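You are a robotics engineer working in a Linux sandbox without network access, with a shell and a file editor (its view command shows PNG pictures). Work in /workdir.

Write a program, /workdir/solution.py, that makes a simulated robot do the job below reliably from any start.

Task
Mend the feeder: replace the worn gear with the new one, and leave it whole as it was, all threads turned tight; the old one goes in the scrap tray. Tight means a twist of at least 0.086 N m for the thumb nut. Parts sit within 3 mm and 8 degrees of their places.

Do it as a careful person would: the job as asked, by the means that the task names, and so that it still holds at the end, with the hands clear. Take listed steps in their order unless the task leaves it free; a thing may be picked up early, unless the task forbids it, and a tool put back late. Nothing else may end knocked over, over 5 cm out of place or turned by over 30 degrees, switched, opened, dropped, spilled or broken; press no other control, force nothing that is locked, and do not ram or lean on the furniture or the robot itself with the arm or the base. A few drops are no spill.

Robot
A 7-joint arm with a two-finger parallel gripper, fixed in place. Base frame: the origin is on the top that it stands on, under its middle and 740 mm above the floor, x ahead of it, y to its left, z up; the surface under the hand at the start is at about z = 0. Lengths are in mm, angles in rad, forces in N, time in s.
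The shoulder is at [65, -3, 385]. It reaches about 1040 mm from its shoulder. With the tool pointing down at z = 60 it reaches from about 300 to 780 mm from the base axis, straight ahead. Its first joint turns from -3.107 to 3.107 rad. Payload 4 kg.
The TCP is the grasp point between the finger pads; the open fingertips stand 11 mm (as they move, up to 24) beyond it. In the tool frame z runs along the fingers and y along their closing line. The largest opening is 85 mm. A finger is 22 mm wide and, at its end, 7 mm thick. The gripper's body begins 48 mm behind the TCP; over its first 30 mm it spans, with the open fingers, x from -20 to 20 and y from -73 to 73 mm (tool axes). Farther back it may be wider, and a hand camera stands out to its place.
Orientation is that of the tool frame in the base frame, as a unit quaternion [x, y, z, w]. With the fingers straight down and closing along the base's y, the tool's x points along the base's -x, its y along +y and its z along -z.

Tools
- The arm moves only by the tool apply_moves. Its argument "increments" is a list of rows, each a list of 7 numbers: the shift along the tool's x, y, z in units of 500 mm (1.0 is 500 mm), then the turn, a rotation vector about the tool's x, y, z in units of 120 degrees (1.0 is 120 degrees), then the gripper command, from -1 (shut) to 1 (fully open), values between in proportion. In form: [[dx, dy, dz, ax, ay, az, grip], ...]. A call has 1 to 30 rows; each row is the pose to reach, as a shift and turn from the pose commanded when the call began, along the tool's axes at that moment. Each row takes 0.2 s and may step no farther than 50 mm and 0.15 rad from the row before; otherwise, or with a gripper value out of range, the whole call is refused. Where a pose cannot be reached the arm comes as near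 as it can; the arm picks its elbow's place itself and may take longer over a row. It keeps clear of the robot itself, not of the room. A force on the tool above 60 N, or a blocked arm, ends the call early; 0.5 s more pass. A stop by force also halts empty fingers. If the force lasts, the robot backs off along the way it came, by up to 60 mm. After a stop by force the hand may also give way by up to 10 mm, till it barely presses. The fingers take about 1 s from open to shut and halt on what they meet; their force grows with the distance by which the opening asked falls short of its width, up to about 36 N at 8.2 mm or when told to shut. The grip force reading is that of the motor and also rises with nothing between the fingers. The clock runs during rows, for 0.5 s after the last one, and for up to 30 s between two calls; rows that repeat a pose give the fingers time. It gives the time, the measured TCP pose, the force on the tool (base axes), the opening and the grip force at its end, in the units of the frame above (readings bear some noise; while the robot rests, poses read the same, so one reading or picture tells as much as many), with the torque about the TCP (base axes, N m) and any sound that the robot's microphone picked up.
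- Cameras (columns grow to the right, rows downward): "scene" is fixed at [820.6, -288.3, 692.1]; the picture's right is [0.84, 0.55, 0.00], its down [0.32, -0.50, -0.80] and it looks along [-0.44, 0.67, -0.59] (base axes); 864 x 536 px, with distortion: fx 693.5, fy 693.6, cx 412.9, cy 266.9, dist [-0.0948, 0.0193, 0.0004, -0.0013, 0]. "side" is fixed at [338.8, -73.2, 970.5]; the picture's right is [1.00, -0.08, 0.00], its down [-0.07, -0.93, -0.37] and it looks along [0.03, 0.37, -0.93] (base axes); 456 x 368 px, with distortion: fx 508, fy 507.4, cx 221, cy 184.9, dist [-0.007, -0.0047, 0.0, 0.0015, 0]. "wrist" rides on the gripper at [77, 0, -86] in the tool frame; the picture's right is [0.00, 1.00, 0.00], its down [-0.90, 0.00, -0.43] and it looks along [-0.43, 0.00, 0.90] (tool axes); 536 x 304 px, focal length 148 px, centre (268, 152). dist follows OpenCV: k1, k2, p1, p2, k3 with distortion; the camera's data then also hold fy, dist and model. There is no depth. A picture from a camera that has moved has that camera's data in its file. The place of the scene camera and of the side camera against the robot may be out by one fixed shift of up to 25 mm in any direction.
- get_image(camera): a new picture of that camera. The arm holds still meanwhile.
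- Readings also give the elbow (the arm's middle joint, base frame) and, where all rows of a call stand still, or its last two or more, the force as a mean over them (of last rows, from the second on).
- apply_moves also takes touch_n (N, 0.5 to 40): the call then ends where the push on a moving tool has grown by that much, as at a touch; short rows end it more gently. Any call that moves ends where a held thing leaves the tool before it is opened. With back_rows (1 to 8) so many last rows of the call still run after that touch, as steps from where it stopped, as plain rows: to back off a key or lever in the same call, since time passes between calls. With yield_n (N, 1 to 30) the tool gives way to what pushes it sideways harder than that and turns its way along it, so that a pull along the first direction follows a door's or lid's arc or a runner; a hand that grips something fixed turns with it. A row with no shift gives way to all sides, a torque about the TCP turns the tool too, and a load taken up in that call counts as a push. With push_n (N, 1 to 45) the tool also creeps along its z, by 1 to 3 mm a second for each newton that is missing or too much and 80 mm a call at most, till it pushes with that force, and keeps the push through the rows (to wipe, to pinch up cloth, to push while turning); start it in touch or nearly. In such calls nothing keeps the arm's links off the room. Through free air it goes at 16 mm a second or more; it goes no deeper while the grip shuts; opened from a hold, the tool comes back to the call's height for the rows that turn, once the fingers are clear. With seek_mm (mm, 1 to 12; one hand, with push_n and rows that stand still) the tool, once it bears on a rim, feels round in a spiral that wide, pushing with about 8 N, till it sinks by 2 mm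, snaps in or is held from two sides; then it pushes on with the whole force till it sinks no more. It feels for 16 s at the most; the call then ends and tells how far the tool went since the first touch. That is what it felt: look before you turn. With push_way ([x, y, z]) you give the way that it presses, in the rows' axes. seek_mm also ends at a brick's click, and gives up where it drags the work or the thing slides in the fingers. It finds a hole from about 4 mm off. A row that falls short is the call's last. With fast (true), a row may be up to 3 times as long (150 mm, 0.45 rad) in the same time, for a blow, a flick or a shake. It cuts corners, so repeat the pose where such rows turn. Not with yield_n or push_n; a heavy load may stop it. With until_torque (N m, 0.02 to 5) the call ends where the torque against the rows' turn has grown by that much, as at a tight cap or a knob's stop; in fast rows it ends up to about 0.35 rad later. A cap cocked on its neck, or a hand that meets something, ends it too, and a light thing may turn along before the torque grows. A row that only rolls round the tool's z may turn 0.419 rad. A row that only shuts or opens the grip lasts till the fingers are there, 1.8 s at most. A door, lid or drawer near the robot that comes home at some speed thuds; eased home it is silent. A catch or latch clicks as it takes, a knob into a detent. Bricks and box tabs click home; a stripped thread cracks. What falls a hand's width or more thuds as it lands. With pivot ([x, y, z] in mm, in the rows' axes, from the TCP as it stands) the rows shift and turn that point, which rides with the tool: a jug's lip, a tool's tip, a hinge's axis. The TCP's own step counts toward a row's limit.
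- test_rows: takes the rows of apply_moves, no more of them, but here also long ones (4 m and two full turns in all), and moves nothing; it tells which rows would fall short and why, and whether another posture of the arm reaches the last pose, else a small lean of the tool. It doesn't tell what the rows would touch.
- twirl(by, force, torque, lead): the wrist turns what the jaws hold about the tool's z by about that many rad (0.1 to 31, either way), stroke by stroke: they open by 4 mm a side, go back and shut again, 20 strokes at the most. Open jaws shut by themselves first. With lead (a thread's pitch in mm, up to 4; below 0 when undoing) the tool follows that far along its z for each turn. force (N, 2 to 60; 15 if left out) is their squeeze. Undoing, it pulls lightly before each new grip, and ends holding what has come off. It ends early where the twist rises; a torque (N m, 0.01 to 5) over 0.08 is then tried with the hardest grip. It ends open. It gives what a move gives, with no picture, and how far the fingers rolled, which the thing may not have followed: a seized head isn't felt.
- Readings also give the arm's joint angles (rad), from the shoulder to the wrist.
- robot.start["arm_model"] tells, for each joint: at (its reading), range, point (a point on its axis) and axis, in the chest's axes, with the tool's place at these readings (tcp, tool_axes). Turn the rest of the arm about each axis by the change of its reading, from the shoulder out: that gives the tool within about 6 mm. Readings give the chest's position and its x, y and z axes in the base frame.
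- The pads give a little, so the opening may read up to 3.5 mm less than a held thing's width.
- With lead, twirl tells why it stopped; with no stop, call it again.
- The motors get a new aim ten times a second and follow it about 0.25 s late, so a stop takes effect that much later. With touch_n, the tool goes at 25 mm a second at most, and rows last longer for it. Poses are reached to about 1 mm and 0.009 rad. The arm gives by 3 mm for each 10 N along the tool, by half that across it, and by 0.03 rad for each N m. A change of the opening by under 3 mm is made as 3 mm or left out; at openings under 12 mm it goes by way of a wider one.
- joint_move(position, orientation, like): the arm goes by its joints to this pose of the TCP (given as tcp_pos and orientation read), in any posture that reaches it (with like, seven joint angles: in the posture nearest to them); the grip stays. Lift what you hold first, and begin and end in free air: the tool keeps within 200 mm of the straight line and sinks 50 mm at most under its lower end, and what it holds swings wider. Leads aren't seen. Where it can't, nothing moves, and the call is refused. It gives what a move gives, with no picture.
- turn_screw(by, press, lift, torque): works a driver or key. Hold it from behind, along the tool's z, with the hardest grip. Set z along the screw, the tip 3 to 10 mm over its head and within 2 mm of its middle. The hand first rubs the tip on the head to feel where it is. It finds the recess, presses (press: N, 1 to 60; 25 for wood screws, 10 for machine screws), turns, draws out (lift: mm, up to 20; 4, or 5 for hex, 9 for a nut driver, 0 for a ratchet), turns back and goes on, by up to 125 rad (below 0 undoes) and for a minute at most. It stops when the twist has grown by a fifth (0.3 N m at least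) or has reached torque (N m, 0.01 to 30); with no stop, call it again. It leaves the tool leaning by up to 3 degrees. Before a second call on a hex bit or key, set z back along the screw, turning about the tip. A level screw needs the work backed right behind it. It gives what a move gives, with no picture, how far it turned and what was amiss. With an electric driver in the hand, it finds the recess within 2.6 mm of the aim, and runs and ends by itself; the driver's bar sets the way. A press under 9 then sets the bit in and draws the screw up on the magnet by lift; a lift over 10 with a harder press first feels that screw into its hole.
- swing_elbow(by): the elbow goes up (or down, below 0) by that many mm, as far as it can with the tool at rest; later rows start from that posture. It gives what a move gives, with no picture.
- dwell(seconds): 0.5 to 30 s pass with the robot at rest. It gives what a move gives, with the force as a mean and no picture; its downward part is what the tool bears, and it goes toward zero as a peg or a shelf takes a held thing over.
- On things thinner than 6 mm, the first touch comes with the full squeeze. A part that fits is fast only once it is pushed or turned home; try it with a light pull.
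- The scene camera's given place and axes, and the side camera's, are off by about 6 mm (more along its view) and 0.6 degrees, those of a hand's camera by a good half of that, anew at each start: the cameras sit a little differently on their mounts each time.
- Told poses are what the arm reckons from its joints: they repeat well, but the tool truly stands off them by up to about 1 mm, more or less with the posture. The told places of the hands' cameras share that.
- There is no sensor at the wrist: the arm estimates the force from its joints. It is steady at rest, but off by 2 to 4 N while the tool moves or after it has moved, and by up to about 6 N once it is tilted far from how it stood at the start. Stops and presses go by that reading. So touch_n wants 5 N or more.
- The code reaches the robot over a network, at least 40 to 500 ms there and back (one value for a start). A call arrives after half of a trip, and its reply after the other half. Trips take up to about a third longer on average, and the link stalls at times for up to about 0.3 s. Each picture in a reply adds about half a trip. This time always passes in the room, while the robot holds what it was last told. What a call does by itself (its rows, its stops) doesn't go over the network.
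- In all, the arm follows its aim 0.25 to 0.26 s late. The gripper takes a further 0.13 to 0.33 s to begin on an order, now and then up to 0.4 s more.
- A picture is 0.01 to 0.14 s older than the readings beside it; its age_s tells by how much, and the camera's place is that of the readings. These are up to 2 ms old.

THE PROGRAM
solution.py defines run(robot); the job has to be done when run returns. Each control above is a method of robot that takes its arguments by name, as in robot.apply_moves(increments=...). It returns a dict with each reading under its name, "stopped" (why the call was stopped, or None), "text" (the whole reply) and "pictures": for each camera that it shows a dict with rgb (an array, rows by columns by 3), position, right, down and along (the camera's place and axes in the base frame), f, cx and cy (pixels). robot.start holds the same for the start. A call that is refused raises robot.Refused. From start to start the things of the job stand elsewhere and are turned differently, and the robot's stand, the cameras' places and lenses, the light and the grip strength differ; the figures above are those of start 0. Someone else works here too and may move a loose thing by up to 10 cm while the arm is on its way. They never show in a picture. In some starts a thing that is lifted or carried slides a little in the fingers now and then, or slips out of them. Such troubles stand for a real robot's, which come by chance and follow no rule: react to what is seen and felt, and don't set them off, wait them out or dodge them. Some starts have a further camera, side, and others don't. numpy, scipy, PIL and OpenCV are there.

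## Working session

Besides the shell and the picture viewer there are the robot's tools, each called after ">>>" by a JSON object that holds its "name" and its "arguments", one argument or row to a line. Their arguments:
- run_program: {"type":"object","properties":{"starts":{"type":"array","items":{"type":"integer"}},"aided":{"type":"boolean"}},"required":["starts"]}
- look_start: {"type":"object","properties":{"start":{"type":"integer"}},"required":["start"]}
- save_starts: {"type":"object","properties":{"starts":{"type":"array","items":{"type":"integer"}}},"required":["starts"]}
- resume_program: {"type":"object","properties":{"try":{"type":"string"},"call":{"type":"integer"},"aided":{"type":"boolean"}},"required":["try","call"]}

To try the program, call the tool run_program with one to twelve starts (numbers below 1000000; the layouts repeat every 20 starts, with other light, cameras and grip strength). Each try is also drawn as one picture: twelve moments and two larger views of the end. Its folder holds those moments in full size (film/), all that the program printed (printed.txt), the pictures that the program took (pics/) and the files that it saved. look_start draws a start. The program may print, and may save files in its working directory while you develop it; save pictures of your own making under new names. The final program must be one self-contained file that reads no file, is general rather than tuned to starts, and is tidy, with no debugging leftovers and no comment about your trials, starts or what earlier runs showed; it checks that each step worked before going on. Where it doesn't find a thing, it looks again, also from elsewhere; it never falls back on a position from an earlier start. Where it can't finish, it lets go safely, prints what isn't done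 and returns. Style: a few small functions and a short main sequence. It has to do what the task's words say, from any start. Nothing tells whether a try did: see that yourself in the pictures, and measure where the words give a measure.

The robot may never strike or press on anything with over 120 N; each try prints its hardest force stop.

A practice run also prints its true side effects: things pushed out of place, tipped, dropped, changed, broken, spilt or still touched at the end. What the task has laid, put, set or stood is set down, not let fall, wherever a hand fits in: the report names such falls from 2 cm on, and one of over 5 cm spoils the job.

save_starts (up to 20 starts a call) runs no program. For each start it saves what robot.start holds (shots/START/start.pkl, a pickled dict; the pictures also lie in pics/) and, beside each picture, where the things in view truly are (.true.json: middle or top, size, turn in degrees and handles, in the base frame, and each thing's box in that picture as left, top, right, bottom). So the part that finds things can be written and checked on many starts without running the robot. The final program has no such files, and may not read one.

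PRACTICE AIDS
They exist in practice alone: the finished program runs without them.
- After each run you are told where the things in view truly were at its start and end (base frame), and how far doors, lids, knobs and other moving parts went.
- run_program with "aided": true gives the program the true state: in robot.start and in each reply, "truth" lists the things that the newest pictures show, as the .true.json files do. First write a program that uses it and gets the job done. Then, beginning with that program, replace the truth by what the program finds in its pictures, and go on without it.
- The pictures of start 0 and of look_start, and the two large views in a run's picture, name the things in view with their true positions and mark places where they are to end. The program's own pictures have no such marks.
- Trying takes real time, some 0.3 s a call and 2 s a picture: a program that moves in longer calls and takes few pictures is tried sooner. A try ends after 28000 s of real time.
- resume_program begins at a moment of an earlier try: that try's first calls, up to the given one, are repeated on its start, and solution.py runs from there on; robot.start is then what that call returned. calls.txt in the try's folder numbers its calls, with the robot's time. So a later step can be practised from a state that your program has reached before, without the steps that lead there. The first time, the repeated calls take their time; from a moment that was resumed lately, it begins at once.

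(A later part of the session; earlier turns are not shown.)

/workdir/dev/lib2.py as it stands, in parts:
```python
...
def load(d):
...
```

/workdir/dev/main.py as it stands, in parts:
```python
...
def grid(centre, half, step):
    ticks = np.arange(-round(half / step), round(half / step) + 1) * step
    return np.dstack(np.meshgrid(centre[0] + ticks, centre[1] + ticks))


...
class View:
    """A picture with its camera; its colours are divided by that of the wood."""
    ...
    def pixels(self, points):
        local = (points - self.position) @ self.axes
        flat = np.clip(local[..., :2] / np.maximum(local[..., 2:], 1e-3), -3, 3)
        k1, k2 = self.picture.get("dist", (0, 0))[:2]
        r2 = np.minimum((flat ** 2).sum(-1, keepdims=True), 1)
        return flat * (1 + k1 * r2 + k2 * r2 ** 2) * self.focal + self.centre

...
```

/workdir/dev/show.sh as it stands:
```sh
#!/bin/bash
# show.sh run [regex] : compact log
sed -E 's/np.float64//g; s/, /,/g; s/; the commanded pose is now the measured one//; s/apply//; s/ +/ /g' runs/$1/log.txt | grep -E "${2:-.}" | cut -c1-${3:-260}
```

```bash
cd /workdir; dev/show.sh 038_start22 '.' 230 | head -75
```

```text
 1 1 hoist<feeder_sightings<measure_feeder t1 p[243.1,377.8,400.2] y180.0 tl[0.1 0.1] F[-0.6,-0.5,-2.1] Tz-0.05 w85.2/0 j3 -0.1 j7 2.0 
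joint_move swing_to<hoist<feeder_sightings REFUSED it found no way there; nothing moved
 2 7 hoist<feeder_sightings<measure_feeder t4 p[424.2,209.3,450.1] y145.6 tl[-0.4 -0. ] F[-0.3,-0.6,-0.4] Tz-0.27 w85.2/0 j3 0.2 j7 2.1 
 3 joint0 swing_to<hoist<feeder_sightings t11 p[407.0,198.4,480.0] y30.0 tl[0. 0.] F[0.7,-1.1,-1.2] Tz-0.03 w85.2/0 j3 0.0 j7 0.0 
 4 joint0 swing_to<hoist<feeder_sightings t14 p[146.5,49.5,560.1] y30.0 tl[0.1 0. ] F[1.0,0.4,-0.7] Tz-0.25 w85.2/0 j3 0.0 j7 -0.0 
joint_move swing_to<hoist<feeder_sightings REFUSED it found no way there; nothing moved
joint_move swing_to<hoist<feeder_sightings REFUSED it found no way there; nothing moved
joint_move swing_to<hoist<feeder_sightings REFUSED it found no way there; nothing moved
 5 11 hoist<feeder_sightings<measure_feeder t19 p[60.3,295.3,454.5] y73.3 tl[-0.3 -0. ] F[-1.3,0.7,-1.9] Tz-0.04 w85.2/0 j3 0.5 j7 -0.3 
 MORE {'out of reach,approached as far as the arm can': "row 8 (row 8: the arm would meet the robot's body; short by 29.0 mm and 0.087 rad)"}
 6 v001 plate_below<feeder_sightings<measure_feeder ('new',124,350,8,-2,0) ('cool',7,431,81,45,0) ('thum',7,453,98,45,0) ('thum',7,409,98,45,0)
 7 5 feeder_sightings<measure_feeder<map_bench t21 p[46.2,308.5,425.6] y73.4 tl[0.3 0. ] F[0.2,1.1,-1.6] Tz-0.1 w85.2/0 j3 1.1 j7 -0.4 
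 MORE {'out of reach,approached as far as the arm can': "row 2 (row 2: the arm would meet the robot's body; short by 35.0 mm and 0.0 rad)"}
 8 v002 plate_below<feeder_sightings<measure_feeder ('new',124,350,8,-2,0) ('cool',7,431,81,45,0) ('thum',7,453,98,45,0) ('thum',7,409,98,45,0)
 9 16 measure_feeder<map_bench t22 p[46.2,308.4,425.6] y73.4 tl[0.1 0.1] F[0.2,1.1,-1.5] Tz-0.1 w85.2/0 j3 1.1 j7 -0.4 
 MORE {'out of reach,approached as far as the arm can': "row 1 (row 1: the arm would meet the robot's body; short by 15.0 mm and 0.122 rad)"}
 10 16 measure_feeder<map_bench t23 p[46.2,308.5,425.6] y73.4 tl[0.1 0.1] F[0.2,1.1,-1.6] Tz-0.1 w85.2/0 j3 1.1 j7 -0.4 
 MORE {'out of reach,approached as far as the arm can': "row 1 (row 1: the arm would meet the robot's body; short by 20.0 mm and 0.122 rad)"}
 11 v003 measure_feeder<map_bench ('new',124,350,8,-2,0) ('cool',7,431,81,45,0) ('thum',7,453,98,45,0) ('thum',7,409,98,45,0)
 12 16 measure_feeder<map_bench t24 p[46.2,308.5,425.6] y73.4 tl[0.3 0. ] F[0.2,1.1,-1.6] Tz-0.1 w85.2/0 j3 1.1 j7 -0.4 
 MORE {'out of reach,approached as far as the arm can': "row 1 (row 1: the arm would meet the robot's body; short by 21.0 mm and 0.122 rad)"}
 13 v004 measure_feeder<map_bench ('new',124,350,8,-2,0) ('cool',7,431,81,45,0) ('thum',7,453,98,45,0) ('thum',7,409,98,45,0)
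 14 8 measure_feeder<map_bench t24 p[46.2,308.5,425.6] y73.4 tl[0.1 0.1] F[0.2,1.1,-1.7] Tz-0.1 w85.2/0 j3 1.1 j7 -0.4 
 MORE {'out of reach,approached as far as the arm can': "row 1 (row 1: the arm would meet the robot's body; short by 39.0 mm and 0.035 rad)"}
 15 v005 measure_feeder<map_bench ('new',124,350,8,-2,0) ('cool',7,431,81,45,0) ('thum',7,453,98,45,0) ('thum',7,409,98,45,0)
 16 8 measure_feeder<map_bench t25 p[45.9,308.6,424.1] y73.4 tl[0.3 0. ] F[0.4,1.3,-1.7] Tz-0.14 w85.2/0 j3 1.1 j7 -0.4 
 MORE {'out of reach,approached as far as the arm can': "row 1 (row 1: the arm would meet the robot's body; short by 35.0 mm and 0.035 rad)"}
 17 v006 measure_feeder<map_bench ('new',124,350,8,-2,0) ('cool',7,431,81,45,0) ('thum',7,453,98,45,0) ('thum',7,409,98,45,0)
 18 20 measure_feeder<map_bench t26 p[45.9,308.7,424.2] y73.4 tl[0.1 0.1] F[0.4,1.3,-1.7] Tz-0.14 w85.2/0 j3 1.1 j7 -0.4 
 MORE {'out of reach,approached as far as the arm can': "row 1 (row 1: the arm would meet the robot's body; short by 16.0 mm and 0.122 rad)"}
 19 v007 measure_feeder<map_bench ('new',124,350,8,-2,0) ('cool',7,431,81,45,0) ('thum',7,453,98,45,0) ('thum',7,409,98,45,0)
 20 20 measure_feeder<map_bench t27 p[45.9,308.7,424.2] y73.4 tl[0.1 0.1] F[0.4,1.3,-1.7] Tz-0.14 w85.2/0 j3 1.1 j7 -0.4 
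 MORE {'out of reach,approached as far as the arm can': "row 1 (row 1: the arm would meet the robot's body; short by 16.0 mm and 0.122 rad)"}
 21 v008 measure_feeder<map_bench ('new',124,350,8,-2,0) ('cool',7,431,81,45,0) ('thum',7,453,98,45,0) ('thum',7,409,98,45,0)
 22 1 survey<map_bench t28 p[45.9,308.7,424.2] y73.4 tl[0.1 0.1] F[0.5,1.3,-1.8] Tz-0.14 w85.2/0 j3 1.1 j7 -0.4 
 23 7 survey<map_bench t29 p[45.9,308.7,424.2] y73.4 tl[0.3 0. ] F[0.5,1.3,-1.7] Tz-0.15 w85.2/0 j3 1.1 j7 -0.4 
 MORE {'out of reach,approached as far as the arm can': "row 1 (row 1: the arm would meet the robot's body; short by 26.0 mm and 0.105 rad)"}
 24 v009 survey<map_bench ('new',124,350,8,-2,0) ('cool',7,431,81,45,0) ('thum',7,453,98,45,0) ('thum',7,409,98,45,0)
 25 4 survey<map_bench t30 p[45.9,308.7,424.2] y73.4 tl[0.1 0.1] F[0.4,1.3,-1.8] Tz-0.15 w85.2/0 j3 1.1 j7 -0.4 
 MORE {'out of reach,approached as far as the arm can': "row 1 (row 1: the arm would meet the robot's body; short by 37.0 mm and 0.07 rad)"}
 26 v010 survey<map_bench ('new',124,350,8,-2,0) ('cool',7,431,81,45,0) ('thum',7,453,98,45,0) ('thum',7,409,98,45,0)
 27 12 survey<map_bench t30 p[45.9,308.7,424.2] y73.4 tl[0.1 0.1] F[0.4,1.3,-1.7] Tz-0.14 w85.2/0 j3 1.1 j7 -0.4 
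 MORE {'out of reach,approached as far as the arm can': "row 1 (row 1: the arm would meet the robot's body; short by 13.0 mm and 0.105 rad)"}
 28 v011 survey<map_bench ('new',124,350,8,-2,0) ('cool',7,431,81,45,0) ('thum',7,453,98,45,0) ('thum',7,409,98,45,0)
 29 swing0 raise_elbow<travel<reach_for t32 p[45.9,308.7,424.2] y73.4 tl[0.1 0.1] F[0.4,1.3,-1.8] Tz-0.15 w85.2/0 j3 1.1 j7 -0.4 {'by': 300} 
 MORE {'out of reach,approached as far as the arm can': 'row 1'}
 30 8 travel<reach_for<take_off t33 p[45.9,308.7,424.1] y73.4 tl[0.1 0.1] F[0.5,1.3,-1.8] Tz-0.15 w29.1/0 j3 1.1 j7 -0.4 
 MORE {'out of reach,approached as far as the arm can': "row 1 (row 1: the arm would meet the robot's body; short by 39.0 mm and 0.035 rad)"}
 31 swing0 raise_elbow<travel<reach_for t34 p[45.9,308.7,424.1] y73.4 tl[0.1 0.1] F[0.5,1.3,-1.8] Tz-0.14 w29.1/0 j3 1.1 j7 -0.4 {'by': 300} 
 MORE {'out of reach,approached as far as the arm can': 'row 1'}
 32 8 travel<reach_for<take_off t34 p[45.9,308.7,424.1] y73.4 tl[0.1 0.1] F[0.5,1.3,-1.7] Tz-0.15 w29.1/0 j3 1.1 j7 -0.4 
 MORE {'out of reach,approached as far as the arm can': "row 1 (row 1: the arm would meet the robot's body; short by 39.0 mm and 0.035 rad)"}
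 33 1 let_go<settle t35 p[45.9,308.7,424.1] y73.4 tl[0.1 0.1] F[0.5,1.4,-1.8] Tz-0.14 w35.2/0 j3 1.1 j7 -0.4 
 34 1 let_go<settle t36 p[46.0,308.7,428.4] y73.4 tl[0.3 0. ] F[0.5,1.5,-2.8] Tz-0.02 w35.2/0 j3 1.2 j7 -0.4 
 35 1 settle t37 p[45.9,308.7,428.4] y73.4 tl[0.3 0. ] F[0.4,1.6,-2.8] Tz-0.01 w35.2/0 j3 1.2 j7 -0.4 
 36 2 unwind<settle t38 p[46.4,308.9,428.3] y81.5 tl[-0.1 -0.2] F[0.5,0.2,-2.2] Tz-0.07 w35.2/0 j3 1.2 j7 -0.2 
 37 swing0 raise_elbow<unwind<settle t38 p[46.4,308.8,428.3] y81.5 tl[-0.2 -0.1] F[0.5,0.2,-2.1] Tz-0.06 w35.2/0 j3 1.2 j7 -0.2 {'by': 300} 
 MORE {'out of reach,approached as far as the arm can': 'row 1'}
 38 swing0 raise_elbow<travel<look_down t39 p[46.4,308.8,428.3] y81.5 tl[-0.1 -0.2] F[0.5,0.2,-2.1] Tz-0.07 w35.2/0 j3 1.2 j7 -0.2 {'by': 300} 
 MORE {'out of reach,approached as far as the arm can': 'row 1'}
 39 8 travel<look_down<look_closely t40 p[46.1,309.7,425.4] y81.4 tl[-0.1 -0.2] F[0.5,-0.1,-1.0] Tz0.08 w35.2/0 j3 1.2 j7 -0.2 
 MORE {'out of reach,approached as far as the arm can': "row 1 (row 1: the arm would meet the robot's body; short by 33.0 mm and 0.0 rad)"}
 40 swing0 raise_elbow<travel<look_down t41 p[46.0,309.6,425.6] y81.5 tl[-0.2 -0.1] F[0.5,-0.1,-1.0] Tz0.08 w35.2/0 j3 1.2 j7 -0.2 {'by': 300} 
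 MORE {'out of reach,approached as far as the arm can': 'row 1'}
 41 8 travel<look_down<look_closely t42 p[46.0,309.6,425.6] y81.5 tl[-0.1 -0.2] F[0.5,0.0,-1.0] Tz0.08 w35.2/0 j3 1.2 j7 -0.2 
 MORE {'out of reach,approached as far as the arm can': "row 1 (row 1: the arm would meet the robot's body; short by 36.0 mm and 0.0 rad)"}
 42 1 let_go<settle t43 p[46.0,309.6,425.5] y81.5 tl[-0.1 -0.2] F[0.5,-0.1,-1.0] Tz0.08 w41.2/0 j3 1.2 j7 -0.2 
 43 1 let_go<settle t44 p[46.2,309.6,430.9] y81.5 tl[-0.2 -0.1] F[0.6,0.3,-2.3] Tz-0.22 w41.2/0 j3 1.2 j7 -0.2 
 44 1 settle t44 p[46.1,309.6,430.6] y81.5 tl[-0.1 -0.2] F[0.6,0.3,-2.4] Tz-0.22 w41.2/0 j3 1.2 j7 -0.2 
 45 1 unwind<settle t45 p[46.1,309.6,430.6] y81.5 tl[-0.1 -0.2] F[0.6,0.4,-2.4] Tz-0.23 w41.2/0 j3 1.2 j7 -0.2 
 46 swing0 raise_elbow<unwind<settle t46 p[46.1,309.6,430.6] y81.5 tl[-0.1 -0.2] F[0.6,0.3,-2.3] Tz-0.22 w41.2/0 j3 1.2 j7 -0.2 {'by': 300} 
 MORE {'out of reach,approached as far as the arm can': 'row 1'}
 47 swing0 raise_elbow<travel<look_down t47 p[46.1,309.6,430.6] y81.5 tl[-0.1 -0.2] F[0.6,0.4,-2.4] Tz-0.22 w41.2/0 j3 1.2 j7 -0.2 {'by': 300} 
 MORE {'out of reach,approached as far as the arm can': 'row 1'}
 48 8 travel<look_down<look_closely t48 p[46.0,309.5,429.4] y81.5 tl[-0.1 -0.2] F[0.9,0.7,-1.7] Tz-0.19 w41.2/0 j3 1.2 j7 -0.2 
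```

View /workdir/runs/038_start22/film.png

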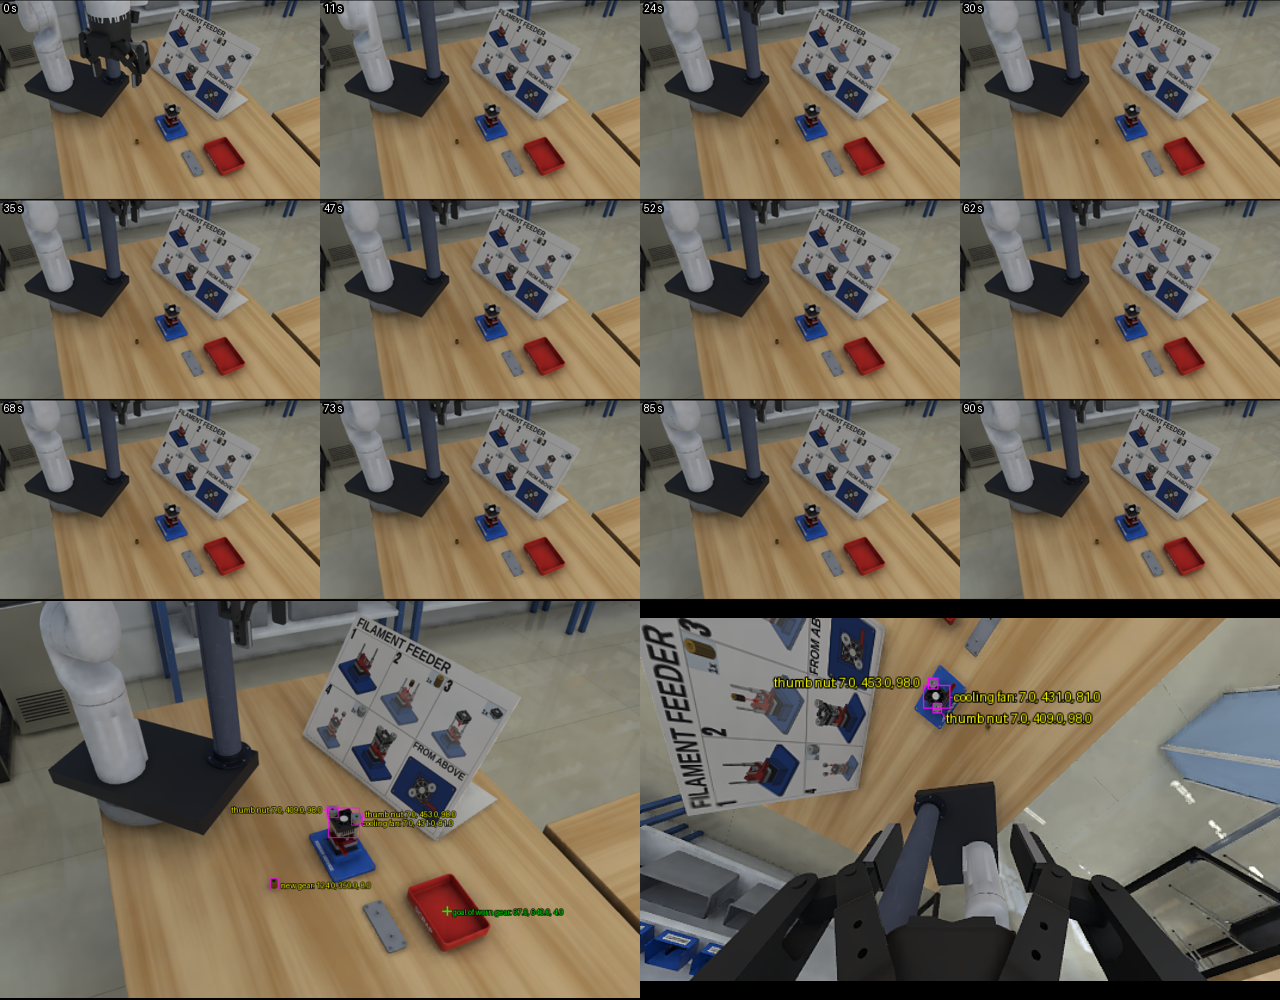

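```bash
cd /workdir; ls runs | grep -E "start(2|22|42|362)$"; ls shots | tr '\n' ' '; echo; for r in $(ls runs | grep -E "start(2|22|42)$"); do echo == $r; tail -2 runs/$r/printed.txt | cut -c1-200; [ -f runs/$r/log.txt ] && dev/show.sh $r '.' 150 | head -9; done; grep -l "REFUSED it found no way" runs/*/log.txt | tr '\n' ' '
```

```text
011_start2
014_start2
016_start2
017_start2
018_start2
025_start2
028_start2
030_start22
032_start42
034_start362
038_start22
0 1 10 11 12 13 14 15 16 17 18 19 2 3 4 5 6 7 8 9 
== 011_start2
Refused: it found no way there; nothing moved
== 014_start2
<run_path>.Retry: the arm falls short

 1 1 hoist<find_feeder t1 p[-218.0,305.8,399.8] y180.0 tl[ 0. -0.1] F[-1.9,1.5,1.0] Tz-0.06 w85.2/0 j3 0.0 j7 0.8 
 2 7 hoist<find_feeder t6 p[-42.1,431.4,400.2] y150.8 tl[-0.1 -0.2] F[-1.7,-0.3,0.0] Tz0.05 w85.2/0 j3 1.3 j7 1.3 
 MORE {'out of reach,approached as far as the arm can': "row 7 (row 7: the arm would meet the robot's body; short by 34.0 mm and 0.087 rad)"}
joint_move hoist<find_feeder REFUSED it found no way there; nothing moved
 3 1 hoist<find_feeder t7 p[-14.6,449.7,399.8] y147.1 tl[-0. -0.1] F[-2.2,-0.9,-0.3] Tz0.11 w85.2/0 j3 1.5 j7 1.5 
joint_move hoist<find_feeder REFUSED it found no way there; nothing moved
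 4 1 hoist<find_feeder t8 p[-14.3,450.2,399.8] y147.1 tl[0. 0.] F[-2.0,-0.7,0.0] Tz0.1 w85.2/0 j3 1.5 j7 1.5 
joint_move hoist<find_feeder REFUSED it found no way there; nothing moved
 5 8 hoist<find_feeder t11 p[-13.9,450.3,401.1] y91.7 tl[0.2 0.2] F[0.0,0.6,-1.0] Tz0.01 w85.2/0 j3 1.5 j7 0.5 
== 016_start2
Refused: row 1 steps farther than a row can; nothing moved

 1 1 t1 p[-217.9,305.7,400.0] y180.0 tl[ 0. -0.1] F[-0.3,0.0,0.0] Tz0.11 w85.2/0 j3 0.0 j7 0.8 
 2 6 t5 p[-286.6,380.8,552.3] y-139.9 tl[0.2 0.1] F[-1.4,-0.2,-1.2] Tz-0.06 w85.2/0 j3 0.9 j7 1.8 
 MORE {'out of reach,approached as far as the arm can': "row 6 (row 6: the arm would meet the robot's body; short by 9.0 mm and 0.035 rad)"}
 # [2.601,0.616,0.885,0.63,-0.518,2.032,1.778] [-148.0,134.0,724.9]
 3 v001 ('new',124,350,8,-2,0) ('cool',7,431,81,45,0) ('thum',7,453,98,45,0) ('thum',7,409,98,45,0) ('worn',7,431,59,45,0)
 4 6 t6 p[-286.5,381.2,552.0] y-139.9 tl[0.1 0. ] F[-1.4,-0.1,-1.1] Tz-0.08 w85.2/0 j3 0.9 j7 1.8 
 MORE {'out of reach,approached as far as the arm can': 'row 1 (row 1: joint 6 at its end (1 is at the shoulder); short by 0.0 mm and 0.105 rad)'}
 5 v002 ('new',124,350,8,-2,0) ('cool',7,431,81,45,0) ('thum',7,453,98,45,0) ('thum',7,409,98,45,0) ('worn',7,431,59,45,0)
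_moves REFUSED row 1 steps farther than a row can; nothing moved
== 017_start2
joint_move jm REFUSED it found no way there; nothing moved
 # no 2.309 400 480
joint_move jm REFUSED it found no way there; nothing moved
 # no 2.309 380 520
joint_move jm REFUSED it found no way there; nothing moved
 # no 2.309 350 560
joint_move jm REFUSED it found no way there; nothing moved
 # no 2.309 320 600
joint_move jm REFUSED it found no way there; nothing moved
== 018_start2
 1 1 hoist<find_feeder t1 p[-218.0,305.8,400.4] y180.0 tl[0. 0.] F[-2.1,1.3,0.9] Tz-0.13 w85.2/0 j3 0.0 j7 0.8 
joint_move swing_to<hoist<find_feeder REFUSED it found no way there; nothing moved
 2 7 hoist<find_feeder t4 p[-347.4,100.1,449.6] y-146.2 tl[0.1 0.1] F[-1.6,1.7,0.0] Tz0.0 w85.2/0 j3 -0.3 j7 0.8 
 3 joint0 swing_to<hoist<find_feeder t7 p[-328.4,95.8,480.0] y166.3 tl[-0.1 0. ] F[-0.8,0.5,-1.3] Tz-0.14 w85.2/0 j3 -0.1 j7 -0.0 
 # ((2.9),400,480) True [2.796,0.208,-0.129,1.388,0.028,1.545,-0.021] [-19.0,34.2,796.9]
 4 joint0 swing_to<hoist<find_feeder t9 p[-36.7,23.7,559.7] y166.0 tl[0. 0.2] F[-2.0,0.3,-0.8] Tz0.11 w85.2/0 j3 -0.1 j7 0.1 
 # ((2.9),100,560) True [2.695,-0.482,-0.065,1.688,-0.028,1.936,0.134] [239.0,-80.1,757.1]
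 5 joint0 swing_to<hoist<find_feeder t14 p[102.8,90.4,560.3] y64.9 tl[0.1 0.1] F[-2.7,0.9,-0.8] Tz0.06 w85.2/0 j3 0.0 j7 -0.0 
 # ((1.134055622409285),100,560) True [1.18,-0.48,0.019,1.688,0.01,1.932,-0.026] [-8.9,-181.9,758.1]
== 025_start2
The feeder is mended.
 1 1 hoist<find_feeder<map_bench t1 p[-218.0,305.8,400.4] y180.0 tl[0. 0.] F[-2.1,1.3,0.9] Tz-0.13 w85.2/0 j3 0.0 j7 0.8 
joint_move swing_to<hoist<find_feeder REFUSED it found no way there; nothing moved
 2 7 hoist<find_feeder<map_bench t4 p[-347.4,100.1,449.6] y-146.2 tl[0.1 0.1] F[-1.6,1.7,0.0] Tz0.0 w85.2/0 j3 -0.3 j7 0.8 
 3 joint0 swing_to<hoist<find_feeder t7 p[-328.4,95.8,480.0] y166.3 tl[-0.1 0. ] F[-0.8,0.5,-1.3] Tz-0.14 w85.2/0 j3 -0.1 j7 -0.0 
 # ((2.9),400,480) True [2.796,0.208,-0.129,1.388,0.028,1.545,-0.021] [-19.0,34.2,796.9]
 4 joint0 swing_to<hoist<find_feeder t9 p[-36.7,23.7,559.7] y166.0 tl[0. 0.2] F[-2.0,0.3,-0.8] Tz0.11 w85.2/0 j3 -0.1 j7 0.1 
 # ((2.9),100,560) True [2.695,-0.482,-0.065,1.688,-0.028,1.936,0.134] [239.0,-80.1,757.1]
 5 joint0 swing_to<hoist<find_feeder t14 p[102.8,90.4,560.3] y64.9 tl[0.1 0.1] F[-2.7,0.9,-0.8] Tz0.06 w85.2/0 j3 0.0 j7 -0.0 
 # ((1.134055622409285),100,560) True [1.18,-0.48,0.019,1.688,0.01,1.932,-0.026] [-8.9,-181.9,758.1]
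== 028_start2
[-0.06, -0.11, -0.09, -0.18, -0.08] rolled 0.384 the twist at the wrist rose to the torque asked for
[([132.0, 398.0, 7.0], -147.0), ([7.0, 409.0, 98.0], 56.0)] -> [-147.0, 41.0]
 1 1 nuts t498 p[213.1,551.5,169.3] y-29.8 tl[ 0. -0.4] F[-2.2,1.1,0.7] Tz0.17 w85.2/0 j3 0.3 j7 -1.6 
 2 v001 nuts ('new',124,350,8,-2,0) ('cool',7,431,81,45,0) ('thum',132,398,7,-147,0) ('thum',7,409,98,56,0) ('worn',7,431,59,45,0) ('scra',67,640,13,4
 3 15 t502 p[132.5,397.7,149.6] y71.8 tl[-0.1 -0.1] F[-2.1,-0.3,0.9] Tz-0.08 w29.1/0 j3 -0.2 j7 -0.4 
 4 8 t504 p[132.3,397.9,118.7] y71.8 tl[-0. -0.2] F[-1.8,-0.4,0.7] Tz0.11 w29.1/0 j3 -0.2 j7 -0.4 
 5 3 t506 p[132.4,398.0,118.8] y71.8 tl[-0. -0.2] F[-1.9,-0.4,0.7] Tz0.11 w0.0/28 j3 -0.2 j7 -0.4 
 6 2 t507 p[132.4,398.0,118.8] y71.8 tl[-0. -0.2] F[-1.8,-0.5,0.8] Tz0.12 w0.0/27 j3 -0.2 j7 -0.4 
 7 2 t508 p[132.4,397.9,118.8] y71.8 tl[-0. -0.2] F[-1.7,-0.5,0.7] Tz0.12 w0.0/27 j3 -0.2 j7 -0.4 
 8 2 t509 p[132.4,398.0,118.8] y71.2 tl[-0.1 -0.1] F[-1.4,0.0,1.2] Tz0.14 w0.0/27 j3 -0.2 j7 -0.4 
 9 2 t510 p[132.4,398.0,118.8] y71.2 tl[-0.1 -0.1] F[-1.5,0.0,1.2] Tz0.14 w0.0/27 j3 -0.2 j7 -0.4 
== 030_start22
Again: the worn gear is not in the fingers.
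Stopped: too many mishaps with the worn gear. Not done: scrap the worn gear, mount the new gear, mount the fan, mount the first nut, mount the second nut, tighten the first nut
 1 1 hoist<find_feeder<map_bench t1 p[243.1,377.7,400.2] y180.0 tl[0.1 0.1] F[-0.3,-0.4,-1.8] Tz-0.08 w85.2/0 j3 -0.1 j7 2.0 
joint_move swing_to<hoist<find_feeder REFUSED it found no way there; nothing moved
 2 7 hoist<find_feeder<map_bench t4 p[424.2,209.3,449.5] y145.8 tl[0. 0.] F[0.2,-0.6,-0.2] Tz-0.36 w85.2/0 j3 0.2 j7 2.1 
 3 joint0 swing_to<hoist<find_feeder t11 p[407.4,198.4,479.7] y30.0 tl[-0.1 0.2] F[1.1,-0.6,-1.2] Tz-0.12 w85.2/0 j3 0.1 j7 0.0 
 # ((0.5194017007184121),400,480) True [0.588,0.202,0.096,1.395,-0.023,1.545,0.031] [134.0,43.0,797.0]
 4 joint0 swing_to<hoist<find_feeder t14 p[146.8,49.5,559.9] y30.0 tl[0.1 0.3] F[0.8,0.4,-1.1] Tz-0.2 w85.2/0 j3 0.0 j7 -0.0 
 # ((0.5194017007184121),100,560) True [0.574,-0.483,0.024,1.691,0.009,1.93,-0.024] [-101.1,-111.0,757.1]
joint_move swing_to<hoist<find_feeder REFUSED it found no way there; nothing moved
 # ((2.27872344227218),100,560) False [0.574,-0.483,0.024,1.691,0.009,1.93,-0.024] [-101.1,-111.0,757.1]
== 032_start42
Again: the worn gear is not seen in the tray.
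[-23, -2, -5, -6, -1, -1]
 1 1 hoist<find_feeder<map_bench t1 p[158.3,431.6,400.4] y180.0 tl[0. 0.1] F[0.3,0.3,-1.1] Tz0.02 w85.1/0 j3 -0.1 j7 1.8 
joint_move swing_to<hoist<find_feeder REFUSED it found no way there; nothing moved
 2 7 hoist<find_feeder<map_bench t4 p[367.8,286.0,450.1] y145.6 tl[0. 0.] F[-1.4,-0.8,0.3] Tz0.01 w85.1/0 j3 0.2 j7 1.8 
 3 joint0 swing_to<hoist<find_feeder t11 p[353.9,271.7,479.9] y43.1 tl[ 0.3 -0.1] F[-2.1,0.8,0.1] Tz0.02 w85.1/0 j3 0.0 j7 0.0 
 # ((0.7468591130720611),400,480) True [0.773,0.204,0.033,1.391,-0.002,1.546,0.01] [125.1,56.0,796.9]
 4 joint0 swing_to<hoist<find_feeder t13 p[133.3,67.5,559.6] y43.1 tl[ 0.3 -0.1] F[-1.6,0.9,-0.6] Tz-0.01 w85.1/0 j3 -0.0 j7 0.0 
 # ((0.7468591130720611),100,560) True [0.738,-0.482,-0.002,1.689,0.003,1.93,0.01] [-81.0,-135.1,758.1]
joint_move swing_to<hoist<find_feeder REFUSED it found no way there; nothing moved
 # ((2.2891682656671852),100,560) False [0.738,-0.482,-0.002,1.689,0.003,1.93,0.01] [-81.0,-135.1,758.1]
== 038_start22
Again: the arm falls short.
Stopped: too many mishaps with the first nut. Not done: remove the first nut, remove the second nut, remove the fan, scrap the worn gear, mount the new gear, mount the fan, mount the first nut, mount 
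 1 1 hoist<feeder_sightings<measure_feeder t1 p[243.1,377.8,400.2] y180.0 tl[0.1 0.1] F[-0.6,-0.5,-2.1] Tz-0.05 w85.2/0 j3 -0.1 j7 2.0 
joint_move swing_to<hoist<feeder_sightings REFUSED it found no way there; nothing moved
 2 7 hoist<feeder_sightings<measure_feeder t4 p[424.2,209.3,450.1] y145.6 tl[-0.4 -0. ] F[-0.3,-0.6,-0.4] Tz-0.27 w85.2/0 j3 0.2 j7 2.1 
 3 joint0 swing_to<hoist<feeder_sightings t11 p[407.0,198.4,480.0] y30.0 tl[0. 0.] F[0.7,-1.1,-1.2] Tz-0.03 w85.2/0 j3 0.0 j7 0.0 
 4 joint0 swing_to<hoist<feeder_sightings t14 p[146.5,49.5,560.1] y30.0 tl[0.1 0. ] F[1.0,0.4,-0.7] Tz-0.25 w85.2/0 j3 0.0 j7 -0.0 
joint_move swing_to<hoist<feeder_sightings REFUSED it found no way there; nothing moved
joint_move swing_to<hoist<feeder_sightings REFUSED it found no way there; nothing moved
joint_move swing_to<hoist<feeder_sightings REFUSED it found no way there; nothing moved
 5 11 hoist<feeder_sightings<measure_feeder t19 p[60.3,295.3,454.5] y73.3 tl[-0.3 -0. ] F[-1.3,0.7,-1.9] Tz-0.04 w85.2/0 j3 0.5 j7 -0.3 
runs/014_start2/log.txt runs/015_start0/log.txt runs/017_start2/log.txt runs/018_start2/log.txt runs/025_start2/log.txt runs/030_start22/log.txt runs/032_start42/log.txt runs/038_start22/log.txt 
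```

```bash
cd /workdir; head -30 runs/034_start362/calls.txt | cut -c1-200; python3 - <<'EOF'
import pickle,glob
s=pickle.load(open(sorted(glob.glob('shots/*/start.pkl'))[0],'rb'))
print({k:v for k,v in s.items() if k not in('pictures',)})
EOF
```

```text
1 1.5 s apply_moves
2 4.9 s apply_moves
3 11.2 s joint_move
4 13.7 s joint_move
5 16.5 s apply_moves
6 16.6 s get_image
7 18.5 s apply_moves
8 18.6 s get_image
9 23.1 s apply_moves
10 24.0 s apply_moves
11 24.1 s get_image
12 25.9 s apply_moves
13 25.9 s get_image
14 30.9 s apply_moves
15 31.0 s get_image
16 32.0 s apply_moves
17 32.1 s get_image
18 36.3 s apply_moves
19 36.4 s get_image
20 37.4 s apply_moves
21 37.5 s get_image
22 38.9 s apply_moves
23 41.3 s apply_moves
24 41.4 s get_image
25 43.8 s apply_moves
26 43.9 s get_image
27 46.4 s apply_moves
28 46.5 s get_image
29 49.0 s apply_moves
30 50.3 s apply_moves
{'stopped': None, 'text': 'clock: 0.0\ntcp_pos: [253.9, 384.0, 328.3]\norientation: [-0.001, 1.0, 0.001, 0.001]\ncontact_force: [0.0, 0.0, 0.0]\nwrist_torque: [0.01, -0.06, -0.01]\ngrip_width: 85.0\nfinger_force: 0.0\njoint angles: [1.044, 0.363, -0.079, 1.672, 0.031, 1.105, 2.012]\nelbow: [139.9, 126.0, 777.9]\nchest position: [0.0, -0.0, 384.8]\nchest axes: [[1.0, -0.0002, 0.0], [0.0002, 1.0, 0.0], [0.0, 0.0, 1.0]]', 'clock': 0.0, 'tcp_pos': [253.9, 384.0, 328.3], 'orientation': [-0.001, 1.0, 0.001, 0.001], 'contact_force': [0.0, 0.0, 0.0], 'wrist_torque': [0.01, -0.06, -0.01], 'grip_width': 85.0, 'finger_force': 0.0, 'joint angles': [1.044, 0.363, -0.079, 1.672, 0.031, 1.105, 2.012], 'elbow': [139.9, 126.0, 777.9], 'chest position': [0.0, -0.0, 384.8], 'chest axes': [[1.0, -0.0002, 0.0], [0.0002, 1.0, 0.0], [0.0, 0.0, 1.0]], 'arm_model': {'at': [1.04371, 0.36355, -0.07784, 1.67237, 0.03107, 1.10444, 2.01306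], 'range': [[-3.05433, 3.05433], [-2.19911, 2.19911], [-3.05433, 3.05433], [0.03491, 2.53073], [-3.05433, 3.05433], [-2.04204, 2.04204], [-3.05433, 3.05433]], 'point': [[60.0, 0.0, -128.3], [64.6, -2.7, 0.0], [107.8, 58.8, 196.7], [139.7, 126.2, 393.5], [213.5, 297.6, 300.3], [253.7, 383.4, 252.9], [253.7, 383.8, 85.5]], 'axis': [[0.0, 0.0, 1.0], [-0.8643, 0.503, 0.0], [-0.1789, -0.3074, -0.9346], [-0.8982, 0.4387, 0.0277], [-0.3813, -0.8089, 0.4476], [-0.9046, 0.4263, -0.0001], [-0.0011, -0.002, 1.0]], 'slides': [False, False, False, False, False, False, False], 'tcp': [253.9, 384.1, -56.6], 'tool_axes': [[-1.0, -0.0019, -0.0011], [-0.0019, 1.0, 0.002], [0.0011, 0.002, -1.0]]}}
```

```bash
cd /workdir; for r in 030_start22 032_start42 025_start2; do echo == $r; dev/show.sh $r '.' 200 | sed -n 6,30p | grep -v "^ *[0-9]* v0"; done; ls runs/034_start362 runs/034_start362/pics | head -30; cat dev/lib2.py
```

```text
== 030_start22
 4 joint0 swing_to<hoist<find_feeder t14 p[146.8,49.5,559.9] y30.0 tl[0.1 0.3] F[0.8,0.4,-1.1] Tz-0.2 w85.2/0 j3 0.0 j7 -0.0 
 # ((0.5194017007184121),100,560) True [0.574,-0.483,0.024,1.691,0.009,1.93,-0.024] [-101.1,-111.0,757.1]
joint_move swing_to<hoist<find_feeder REFUSED it found no way there; nothing moved
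 # ((2.27872344227218),100,560) False [0.574,-0.483,0.024,1.691,0.009,1.93,-0.024] [-101.1,-111.0,757.1]
joint_move swing_to<hoist<find_feeder REFUSED it found no way there; nothing moved
 # ((2.27872344227218),400,480) False [0.574,-0.483,0.024,1.691,0.009,1.93,-0.024] [-101.1,-111.0,757.1]
joint_move swing_to<hoist<find_feeder REFUSED it found no way there; nothing moved
 # ((1.67872344227218),(424.72126264953823),400.0) False [0.574,-0.483,0.024,1.691,0.009,1.93,-0.024] [-101.1,-111.0,757.1]
 5 11 hoist<find_feeder<map_bench t18 p[60.4,295.7,453.5] y73.4 tl[ 0. -0.4] F[-1.0,0.8,-1.5] Tz-0.04 w85.2/0 j3 0.5 j7 -0.3 
 MORE {'out of reach,approached as far as the arm can': "row 8 (row 8: the arm would meet the robot's body; short by 29.0 mm and 0.087 rad)"}
 7 5 find_feeder<map_bench t21 p[46.3,308.7,424.7] y73.3 tl[-0.2 0. ] F[0.7,0.8,-1.1] Tz-0.11 w85.2/0 j3 1.1 j7 -0.4 
 MORE {'out of reach,approached as far as the arm can': "row 2 (row 2: the arm would meet the robot's body; short by 35.0 mm and 0.0 rad)"}
 9 4 find_feeder<map_bench t22 p[46.4,308.7,424.8] y73.3 tl[-0.2 0. ] F[0.7,0.9,-1.1] Tz-0.11 w85.2/0 j3 1.1 j7 -0.4 
 MORE {'out of reach,approached as far as the arm can': "row 1 (row 1: the arm would meet the robot's body; short by 35.0 mm and 0.0 rad)"}
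 10 1 hoist<find_feeder<map_bench t22 p[46.5,308.5,399.9] y73.3 tl[-0.2 0. ] F[0.9,0.6,-1.7] Tz0.02 w85.2/0 j3 1.1 j7 -0.3 
joint_move swing_to<hoist<find_feeder REFUSED it found no way there; nothing moved
 11 7 hoist<find_feeder<map_bench t26 p[281.7,357.1,450.1] y39.0 tl[-0.1 -0.3] F[-0.4,-1.3,-1.0] Tz-0.12 w85.2/0 j3 0.6 j7 -0.2 
 12 joint0 swing_to<hoist<find_feeder t28 p[271.7,339.6,480.2] y58.3 tl[0.1 0.1] F[0.6,0.1,-2.2] Tz-0.19 w85.2/0 j3 0.1 j7 0.0 
 # ((1.014528555699894),400,480) True [1.061,0.202,0.065,1.391,-0.01,1.546,0.017] [106.0,70.9,797.1]
 13 joint0 swing_to<hoist<find_feeder t30 p[112.6,84.4,560.1] y58.2 tl[0.3 0. ] F[0.5,0.2,-1.7] Tz-0.04 w85.2/0 j3 0.0 j7 -0.0 
 # ((1.014528555699894),100,560) True [1.07,-0.483,0.019,1.689,0.012,1.932,-0.033] [-29.2,-173.9,758.0]
joint_move swing_to<hoist<find_feeder REFUSED it found no way there; nothing moved
 # ((2.2755804842912815),100,560) False [1.07,-0.483,0.019,1.689,0.012,1.932,-0.033] [-29.2,-173.9,758.0]
== 032_start42
 4 joint0 swing_to<hoist<find_feeder t13 p[133.3,67.5,559.6] y43.1 tl[ 0.3 -0.1] F[-1.6,0.9,-0.6] Tz-0.01 w85.1/0 j3 -0.0 j7 0.0 
 # ((0.7468591130720611),100,560) True [0.738,-0.482,-0.002,1.689,0.003,1.93,0.01] [-81.0,-135.1,758.1]
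joint_move swing_to<hoist<find_feeder REFUSED it found no way there; nothing moved
 # ((2.2891682656671852),100,560) False [0.738,-0.482,-0.002,1.689,0.003,1.93,0.01] [-81.0,-135.1,758.1]
joint_move swing_to<hoist<find_feeder REFUSED it found no way there; nothing moved
 # ((2.2891682656671852),400,480) False [0.738,-0.482,-0.002,1.689,0.003,1.93,0.01] [-81.0,-135.1,758.1]
joint_move swing_to<hoist<find_feeder REFUSED it found no way there; nothing moved
 # ((1.6891682656671854),(450.9053676228327),400.0) False [0.738,-0.482,-0.002,1.689,0.003,1.93,0.01] [-81.0,-135.1,758.1]
 5 11 hoist<find_feeder<map_bench t17 p[7.8,448.5,401.9] y96.5 tl[-0.5 0.1] F[2.4,0.4,-0.6] Tz0.0 w85.1/0 j3 -0.7 j7 -0.2 
 6 swing0 raise_elbow<hoist<find_feeder t18 p[8.5,448.6,402.4] y96.5 tl[-0.5 0.1] F[0.9,1.5,-1.0] Tz-0.03 w85.1/0 j3 -0.5 j7 -0.2 {'by': 300} 
 MORE {'out of reach,approached as far as the arm can': 'row 1'}
 8 4 find_feeder<map_bench t21 p[17.9,353.2,309.0] y96.5 tl[ 0.2 -0.1] F[-0.2,-0.7,0.3] Tz0.1 w85.1/0 j3 -0.5 j7 -0.2 
 10 19 measure_feeder<map_bench t25 p[9.3,429.7,219.9] y-31.7 tl[ 0. -0.3] F[0.8,0.3,0.9] Tz0.05 w85.1/0 j3 -0.1 j7 -2.3 
 11 2 measure_feeder<map_bench t26 p[10.1,428.6,139.4] y-31.6 tl[ 0.2 -0.2] F[-0.4,0.8,-0.4] Tz0.07 w85.1/0 j3 -0.1 j7 -2.3 
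 13 2 measure_feeder<map_bench t28 p[-45.2,462.8,140.0] y-31.6 tl[ 0.3 -0.2] F[0.8,0.2,0.1] Tz-0.04 w85.1/0 j3 -0.0 j7 -2.4 
 15 18 measure_feeder<map_bench t32 p[9.5,428.0,139.5] y88.5 tl[0.1 0.4] F[-0.4,0.4,0.4] Tz-0.06 w85.1/0 j3 -0.6 j7 -0.8 
 17 2 measure_feeder<map_bench t33 p[8.4,363.4,140.1] y88.7 tl[-0.2 0.3] F[0.7,1.1,1.3] Tz0.02 w85.1/0 j3 -0.6 j7 -0.9 
 19 18 measure_feeder<map_bench t37 p[9.4,428.8,140.0] y-150.7 tl[-0.1 0.1] F[-0.7,0.3,-0.4] Tz-0.01 w85.1/0 j3 -1.1 j7 1.0 
== 025_start2
 4 joint0 swing_to<hoist<find_feeder t9 p[-36.7,23.7,559.7] y166.0 tl[0. 0.2] F[-2.0,0.3,-0.8] Tz0.11 w85.2/0 j3 -0.1 j7 0.1 
 # ((2.9),100,560) True [2.695,-0.482,-0.065,1.688,-0.028,1.936,0.134] [239.0,-80.1,757.1]
 5 joint0 swing_to<hoist<find_feeder t14 p[102.8,90.4,560.3] y64.9 tl[0.1 0.1] F[-2.7,0.9,-0.8] Tz0.06 w85.2/0 j3 0.0 j7 -0.0 
 # ((1.134055622409285),100,560) True [1.18,-0.48,0.019,1.688,0.01,1.932,-0.026] [-8.9,-181.9,758.1]
 6 joint0 swing_to<hoist<find_feeder t16 p[229.8,362.8,480.1] y64.9 tl[ 0.2 -0. ] F[-2.0,-0.4,0.8] Tz-0.05 w85.2/0 j3 0.0 j7 0.0 
 # ((1.134055622409285),400,480) True [1.131,0.206,0.0,1.388,0.002,1.548,0.002] [101.2,75.1,797.0]
joint_move swing_to<hoist<find_feeder REFUSED it found no way there; nothing moved
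 # ((1.734055622409285),(456.82449790302013),400.0) False [1.131,0.206,0.0,1.388,0.002,1.548,0.002] [101.2,75.1,797.0]
 7 7 hoist<find_feeder<map_bench t19 p[-15.6,450.9,400.4] y99.3 tl[ 0.1 -0.1] F[-1.1,0.3,-1.8] Tz0.02 w85.2/0 j3 -0.3 j7 -0.1 
 9 4 find_feeder<map_bench t21 p[20.6,359.5,310.5] y99.1 tl[-0.1 0.1] F[-1.5,0.3,1.1] Tz0.09 w85.2/0 j3 -0.4 j7 -0.1 
 11 19 measure_feeder<map_bench t25 p[7.9,436.5,220.0] y-31.5 tl[-0.2 -0.2] F[-0.9,1.1,1.1] Tz0.23 w85.2/0 j3 -0.0 j7 -2.2 
 12 3 measure_feeder<map_bench t27 p[8.6,436.5,139.9] y-31.4 tl[-0.2 -0.2] F[0.2,-0.4,-0.4] Tz0.12 w85.2/0 j3 -0.0 j7 -2.2 
 14 2 measure_feeder<map_bench t28 p[-46.8,469.9,139.8] y-31.4 tl[-0.1 0. ] F[-1.4,-0.6,-0.5] Tz0.06 w85.2/0 j3 0.0 j7 -2.3 
 16 18 measure_feeder<map_bench t33 p[8.5,436.8,140.3] y89.0 tl[-0.1 0.2] F[-1.0,0.1,0.8] Tz0.0 w85.2/0 j3 -0.5 j7 -0.7 
 18 2 measure_feeder<map_bench t34 p[7.8,371.5,140.3] y88.9 tl[-0.1 0.2] F[-1.0,0.6,-1.2] Tz0.0 w85.2/0 j3 -0.5 j7 -0.8 
 20 18 measure_feeder<map_bench t38 p[8.5,436.9,139.9] y-150.9 tl[0. 0.] F[-1.5,-0.7,-0.4] Tz0.15 w85.2/0 j3 -1.0 j7 1.1 
 22 2 measure_feeder<map_bench t40 p[65.8,467.9,139.3] y-150.9 tl[-0.2 -0.1] F[-2.9,-0.4,0.1] Tz0.1 w85.2/0 j3 -1.0 j7 1.2 
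runs/034_start362:
calls.txt
film
film.png
pics
printed.txt
solution.py

runs/034_start362/pics:
000_scene.json
000_scene.png
000_side.json
000_side.png
000_wrist.json
000_wrist.png
013_wrist.json
013_wrist.png
015_wrist.json
015_wrist.png
019_wrist.json
019_wrist.png
021_wrist.json
021_wrist.png
024_wrist.json
024_wrist.png
026_wrist.json
026_wrist.png
029_wrist.json
029_wrist.png
031_wrist.json
import sys,glob,pickle,numpy as np,cv2
sys.path.insert(0,'/workdir/dev')
import main as M
def load(d):
    D=[pickle.load(open(f,'rb')) for f in sorted(glob.glob(f'/workdir/runs/{d}/v[01]*.pkl'))]
    parts=M.feeder_parts(); V=[M.View(x['pic']) for x in D]
    mv=[v for v,x in zip(V,D) if x['who'].startswith('measure')][-6:]
    T=[t for x,v in zip(D,V) if v in mv for t in x['truth'] if t['name']=='cooling fan'][0]
    mount,c,y,s=M.fit_feeder(mv,parts[2],np.array(T['centre'][:2]),np.radians(T['yaw']))
    b=M.Bench(c,M.nearest(y,M.azimuth(c),np.pi),parts)
    for v in V: v.remount(mount)
    for v in [v for v,x in zip(V,D) if x['who'].startswith('survey')][:3]: b.add(v)
    b.raise_walls(); b.note_litter()
    seats = [(np.zeros(2), z) for z in (M.GEAR_SEAT, M.GEAR_SEAT, M.FAN_SEAT)] + [(stud, M.NUT_SEAT) for stud in M.STUDS]
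    for part, (xy, z) in zip(parts, seats): part.seat = M.at(b.centre + M.turned(xy, b.yaw), z)
    return b,D,V
def tile(v,xy,z,half,n=240):
    c=v.plan(M.grid(xy,half,half/(n//2)),z); sh=M.tints(c)
    return np.uint8(np.vstack([np.nan_to_num(c)*[190,150,95],np.dstack([M.grey(*sh)*255,M.ground(*sh)*90,M.black(*sh)*255])]).clip(0,255))
def save(ims): cv2.imwrite('/tmp/a.png',np.hstack(ims)[...,::-1])
```

```bash
cd /workdir; cat > /tmp/p.py <<'EOF'
import sys,pickle,numpy as np,cv2
sys.path.insert(0,'/workdir/dev')
import main as M
ims=[]
for n in range(20):
    s=pickle.load(open(f'shots/{n}/start.pkl','rb'))
    best=None
    v=M.View(s['pictures']['wrist'])
    xy=M.grid((0,0),300,2.4)
    p=v.pixels(np.insert(xy,2,30,axis=-1)).astype(np.float32)
    im=cv2.remap(s['pictures']['wrist']['rgb'],p,None,cv2.INTER_LINEAR)
    v=M.View(s['pictures']['scene'])
    p=v.pixels(np.insert(xy,2,30,axis=-1)).astype(np.float32)
    im=cv2.remap(s['pictures']['scene']['rgb'],p,None,cv2.INTER_LINEAR)
    im=np.ascontiguousarray(im[::-1])
    cv2.putText(im,str(n),(5,20),0,0.7,(255,255,0),2); cv2.circle(im,(125+25,125),3,(255,0,0),-1)
    ims.append(im); print(n,s['arm_model']['point'][0],s['tcp_pos'],'side' in s['pictures'] and s['pictures']['side']['position'].round())
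cv2.imwrite('/tmp/a.png',np.vstack([np.hstack(ims[i:i+5]) for i in range(0,20,5)])[...,::-1])
EOF
python3 /tmp/p.py
```

```text
0 [60.0, 0.0, -128.3] [253.9, 384.0, 328.3] [339. -73. 970.]
1 [60.0, 0.0, -128.3] [388.8, 376.5, 281.2] [451.  99. 949.]
2 [60.0, 0.0, -128.3] [-218.1, 305.8, 385.7] [216. 114. 955.]
3 [60.0, 0.0, -128.3] [-99.1, 449.4, 306.3] [ 225.  393. 1028.]
4 [60.0, 0.0, -128.3] [477.5, 65.9, 367.2] [440.  62. 978.]
5 [60.0, 0.0, -128.3] [470.7, -4.5, 351.9] [713.  41. 932.]
6 [60.0, 0.0, -128.3] [479.2, 256.9, 333.5] [  39. -296. 1278.]
7 [60.0, 0.0, -128.3] [586.7, 138.8, 342.5] [387. 166. 972.]
8 [60.0, 0.0, -128.3] [450.2, -303.2, 350.5] [394.  -3. 962.]
9 [60.0, 0.0, -128.3] [193.0, -387.7, 296.5] [ 476. -520.  967.]
10 [60.0, 0.0, -128.3] [494.6, 136.3, 365.4] [ 166. -346.  932.]
11 [60.0, 0.0, -128.3] [311.5, -441.1, 340.3] [ 461. -188.  982.]
12 [60.0, 0.0, -128.3] [474.4, 264.6, 379.4] [ 221. -296.  979.]
13 [60.0, 0.0, -128.3] [541.2, -46.1, 308.3] [ 294.  219. 1312.]
14 [60.0, 0.0, -128.3] [423.2, 330.2, 324.4] [119. 375. 937.]
15 [60.0, 0.0, -128.3] [240.3, 373.8, 328.5] [516. -85. 940.]
16 [60.0, 0.0, -128.3] [536.4, -26.9, 326.9] [ 387. -373.  940.]
17 [60.0, 0.0, -128.3] [459.7, 8.8, 387.8] [149. -76. 902.]
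18 [60.0, 0.0, -128.3] [507.6, 193.8, 302.3] [756. 398. 792.]
19 [60.0, 0.0, -128.3] [424.1, 188.9, 293.9] [669. 370. 960.]
```

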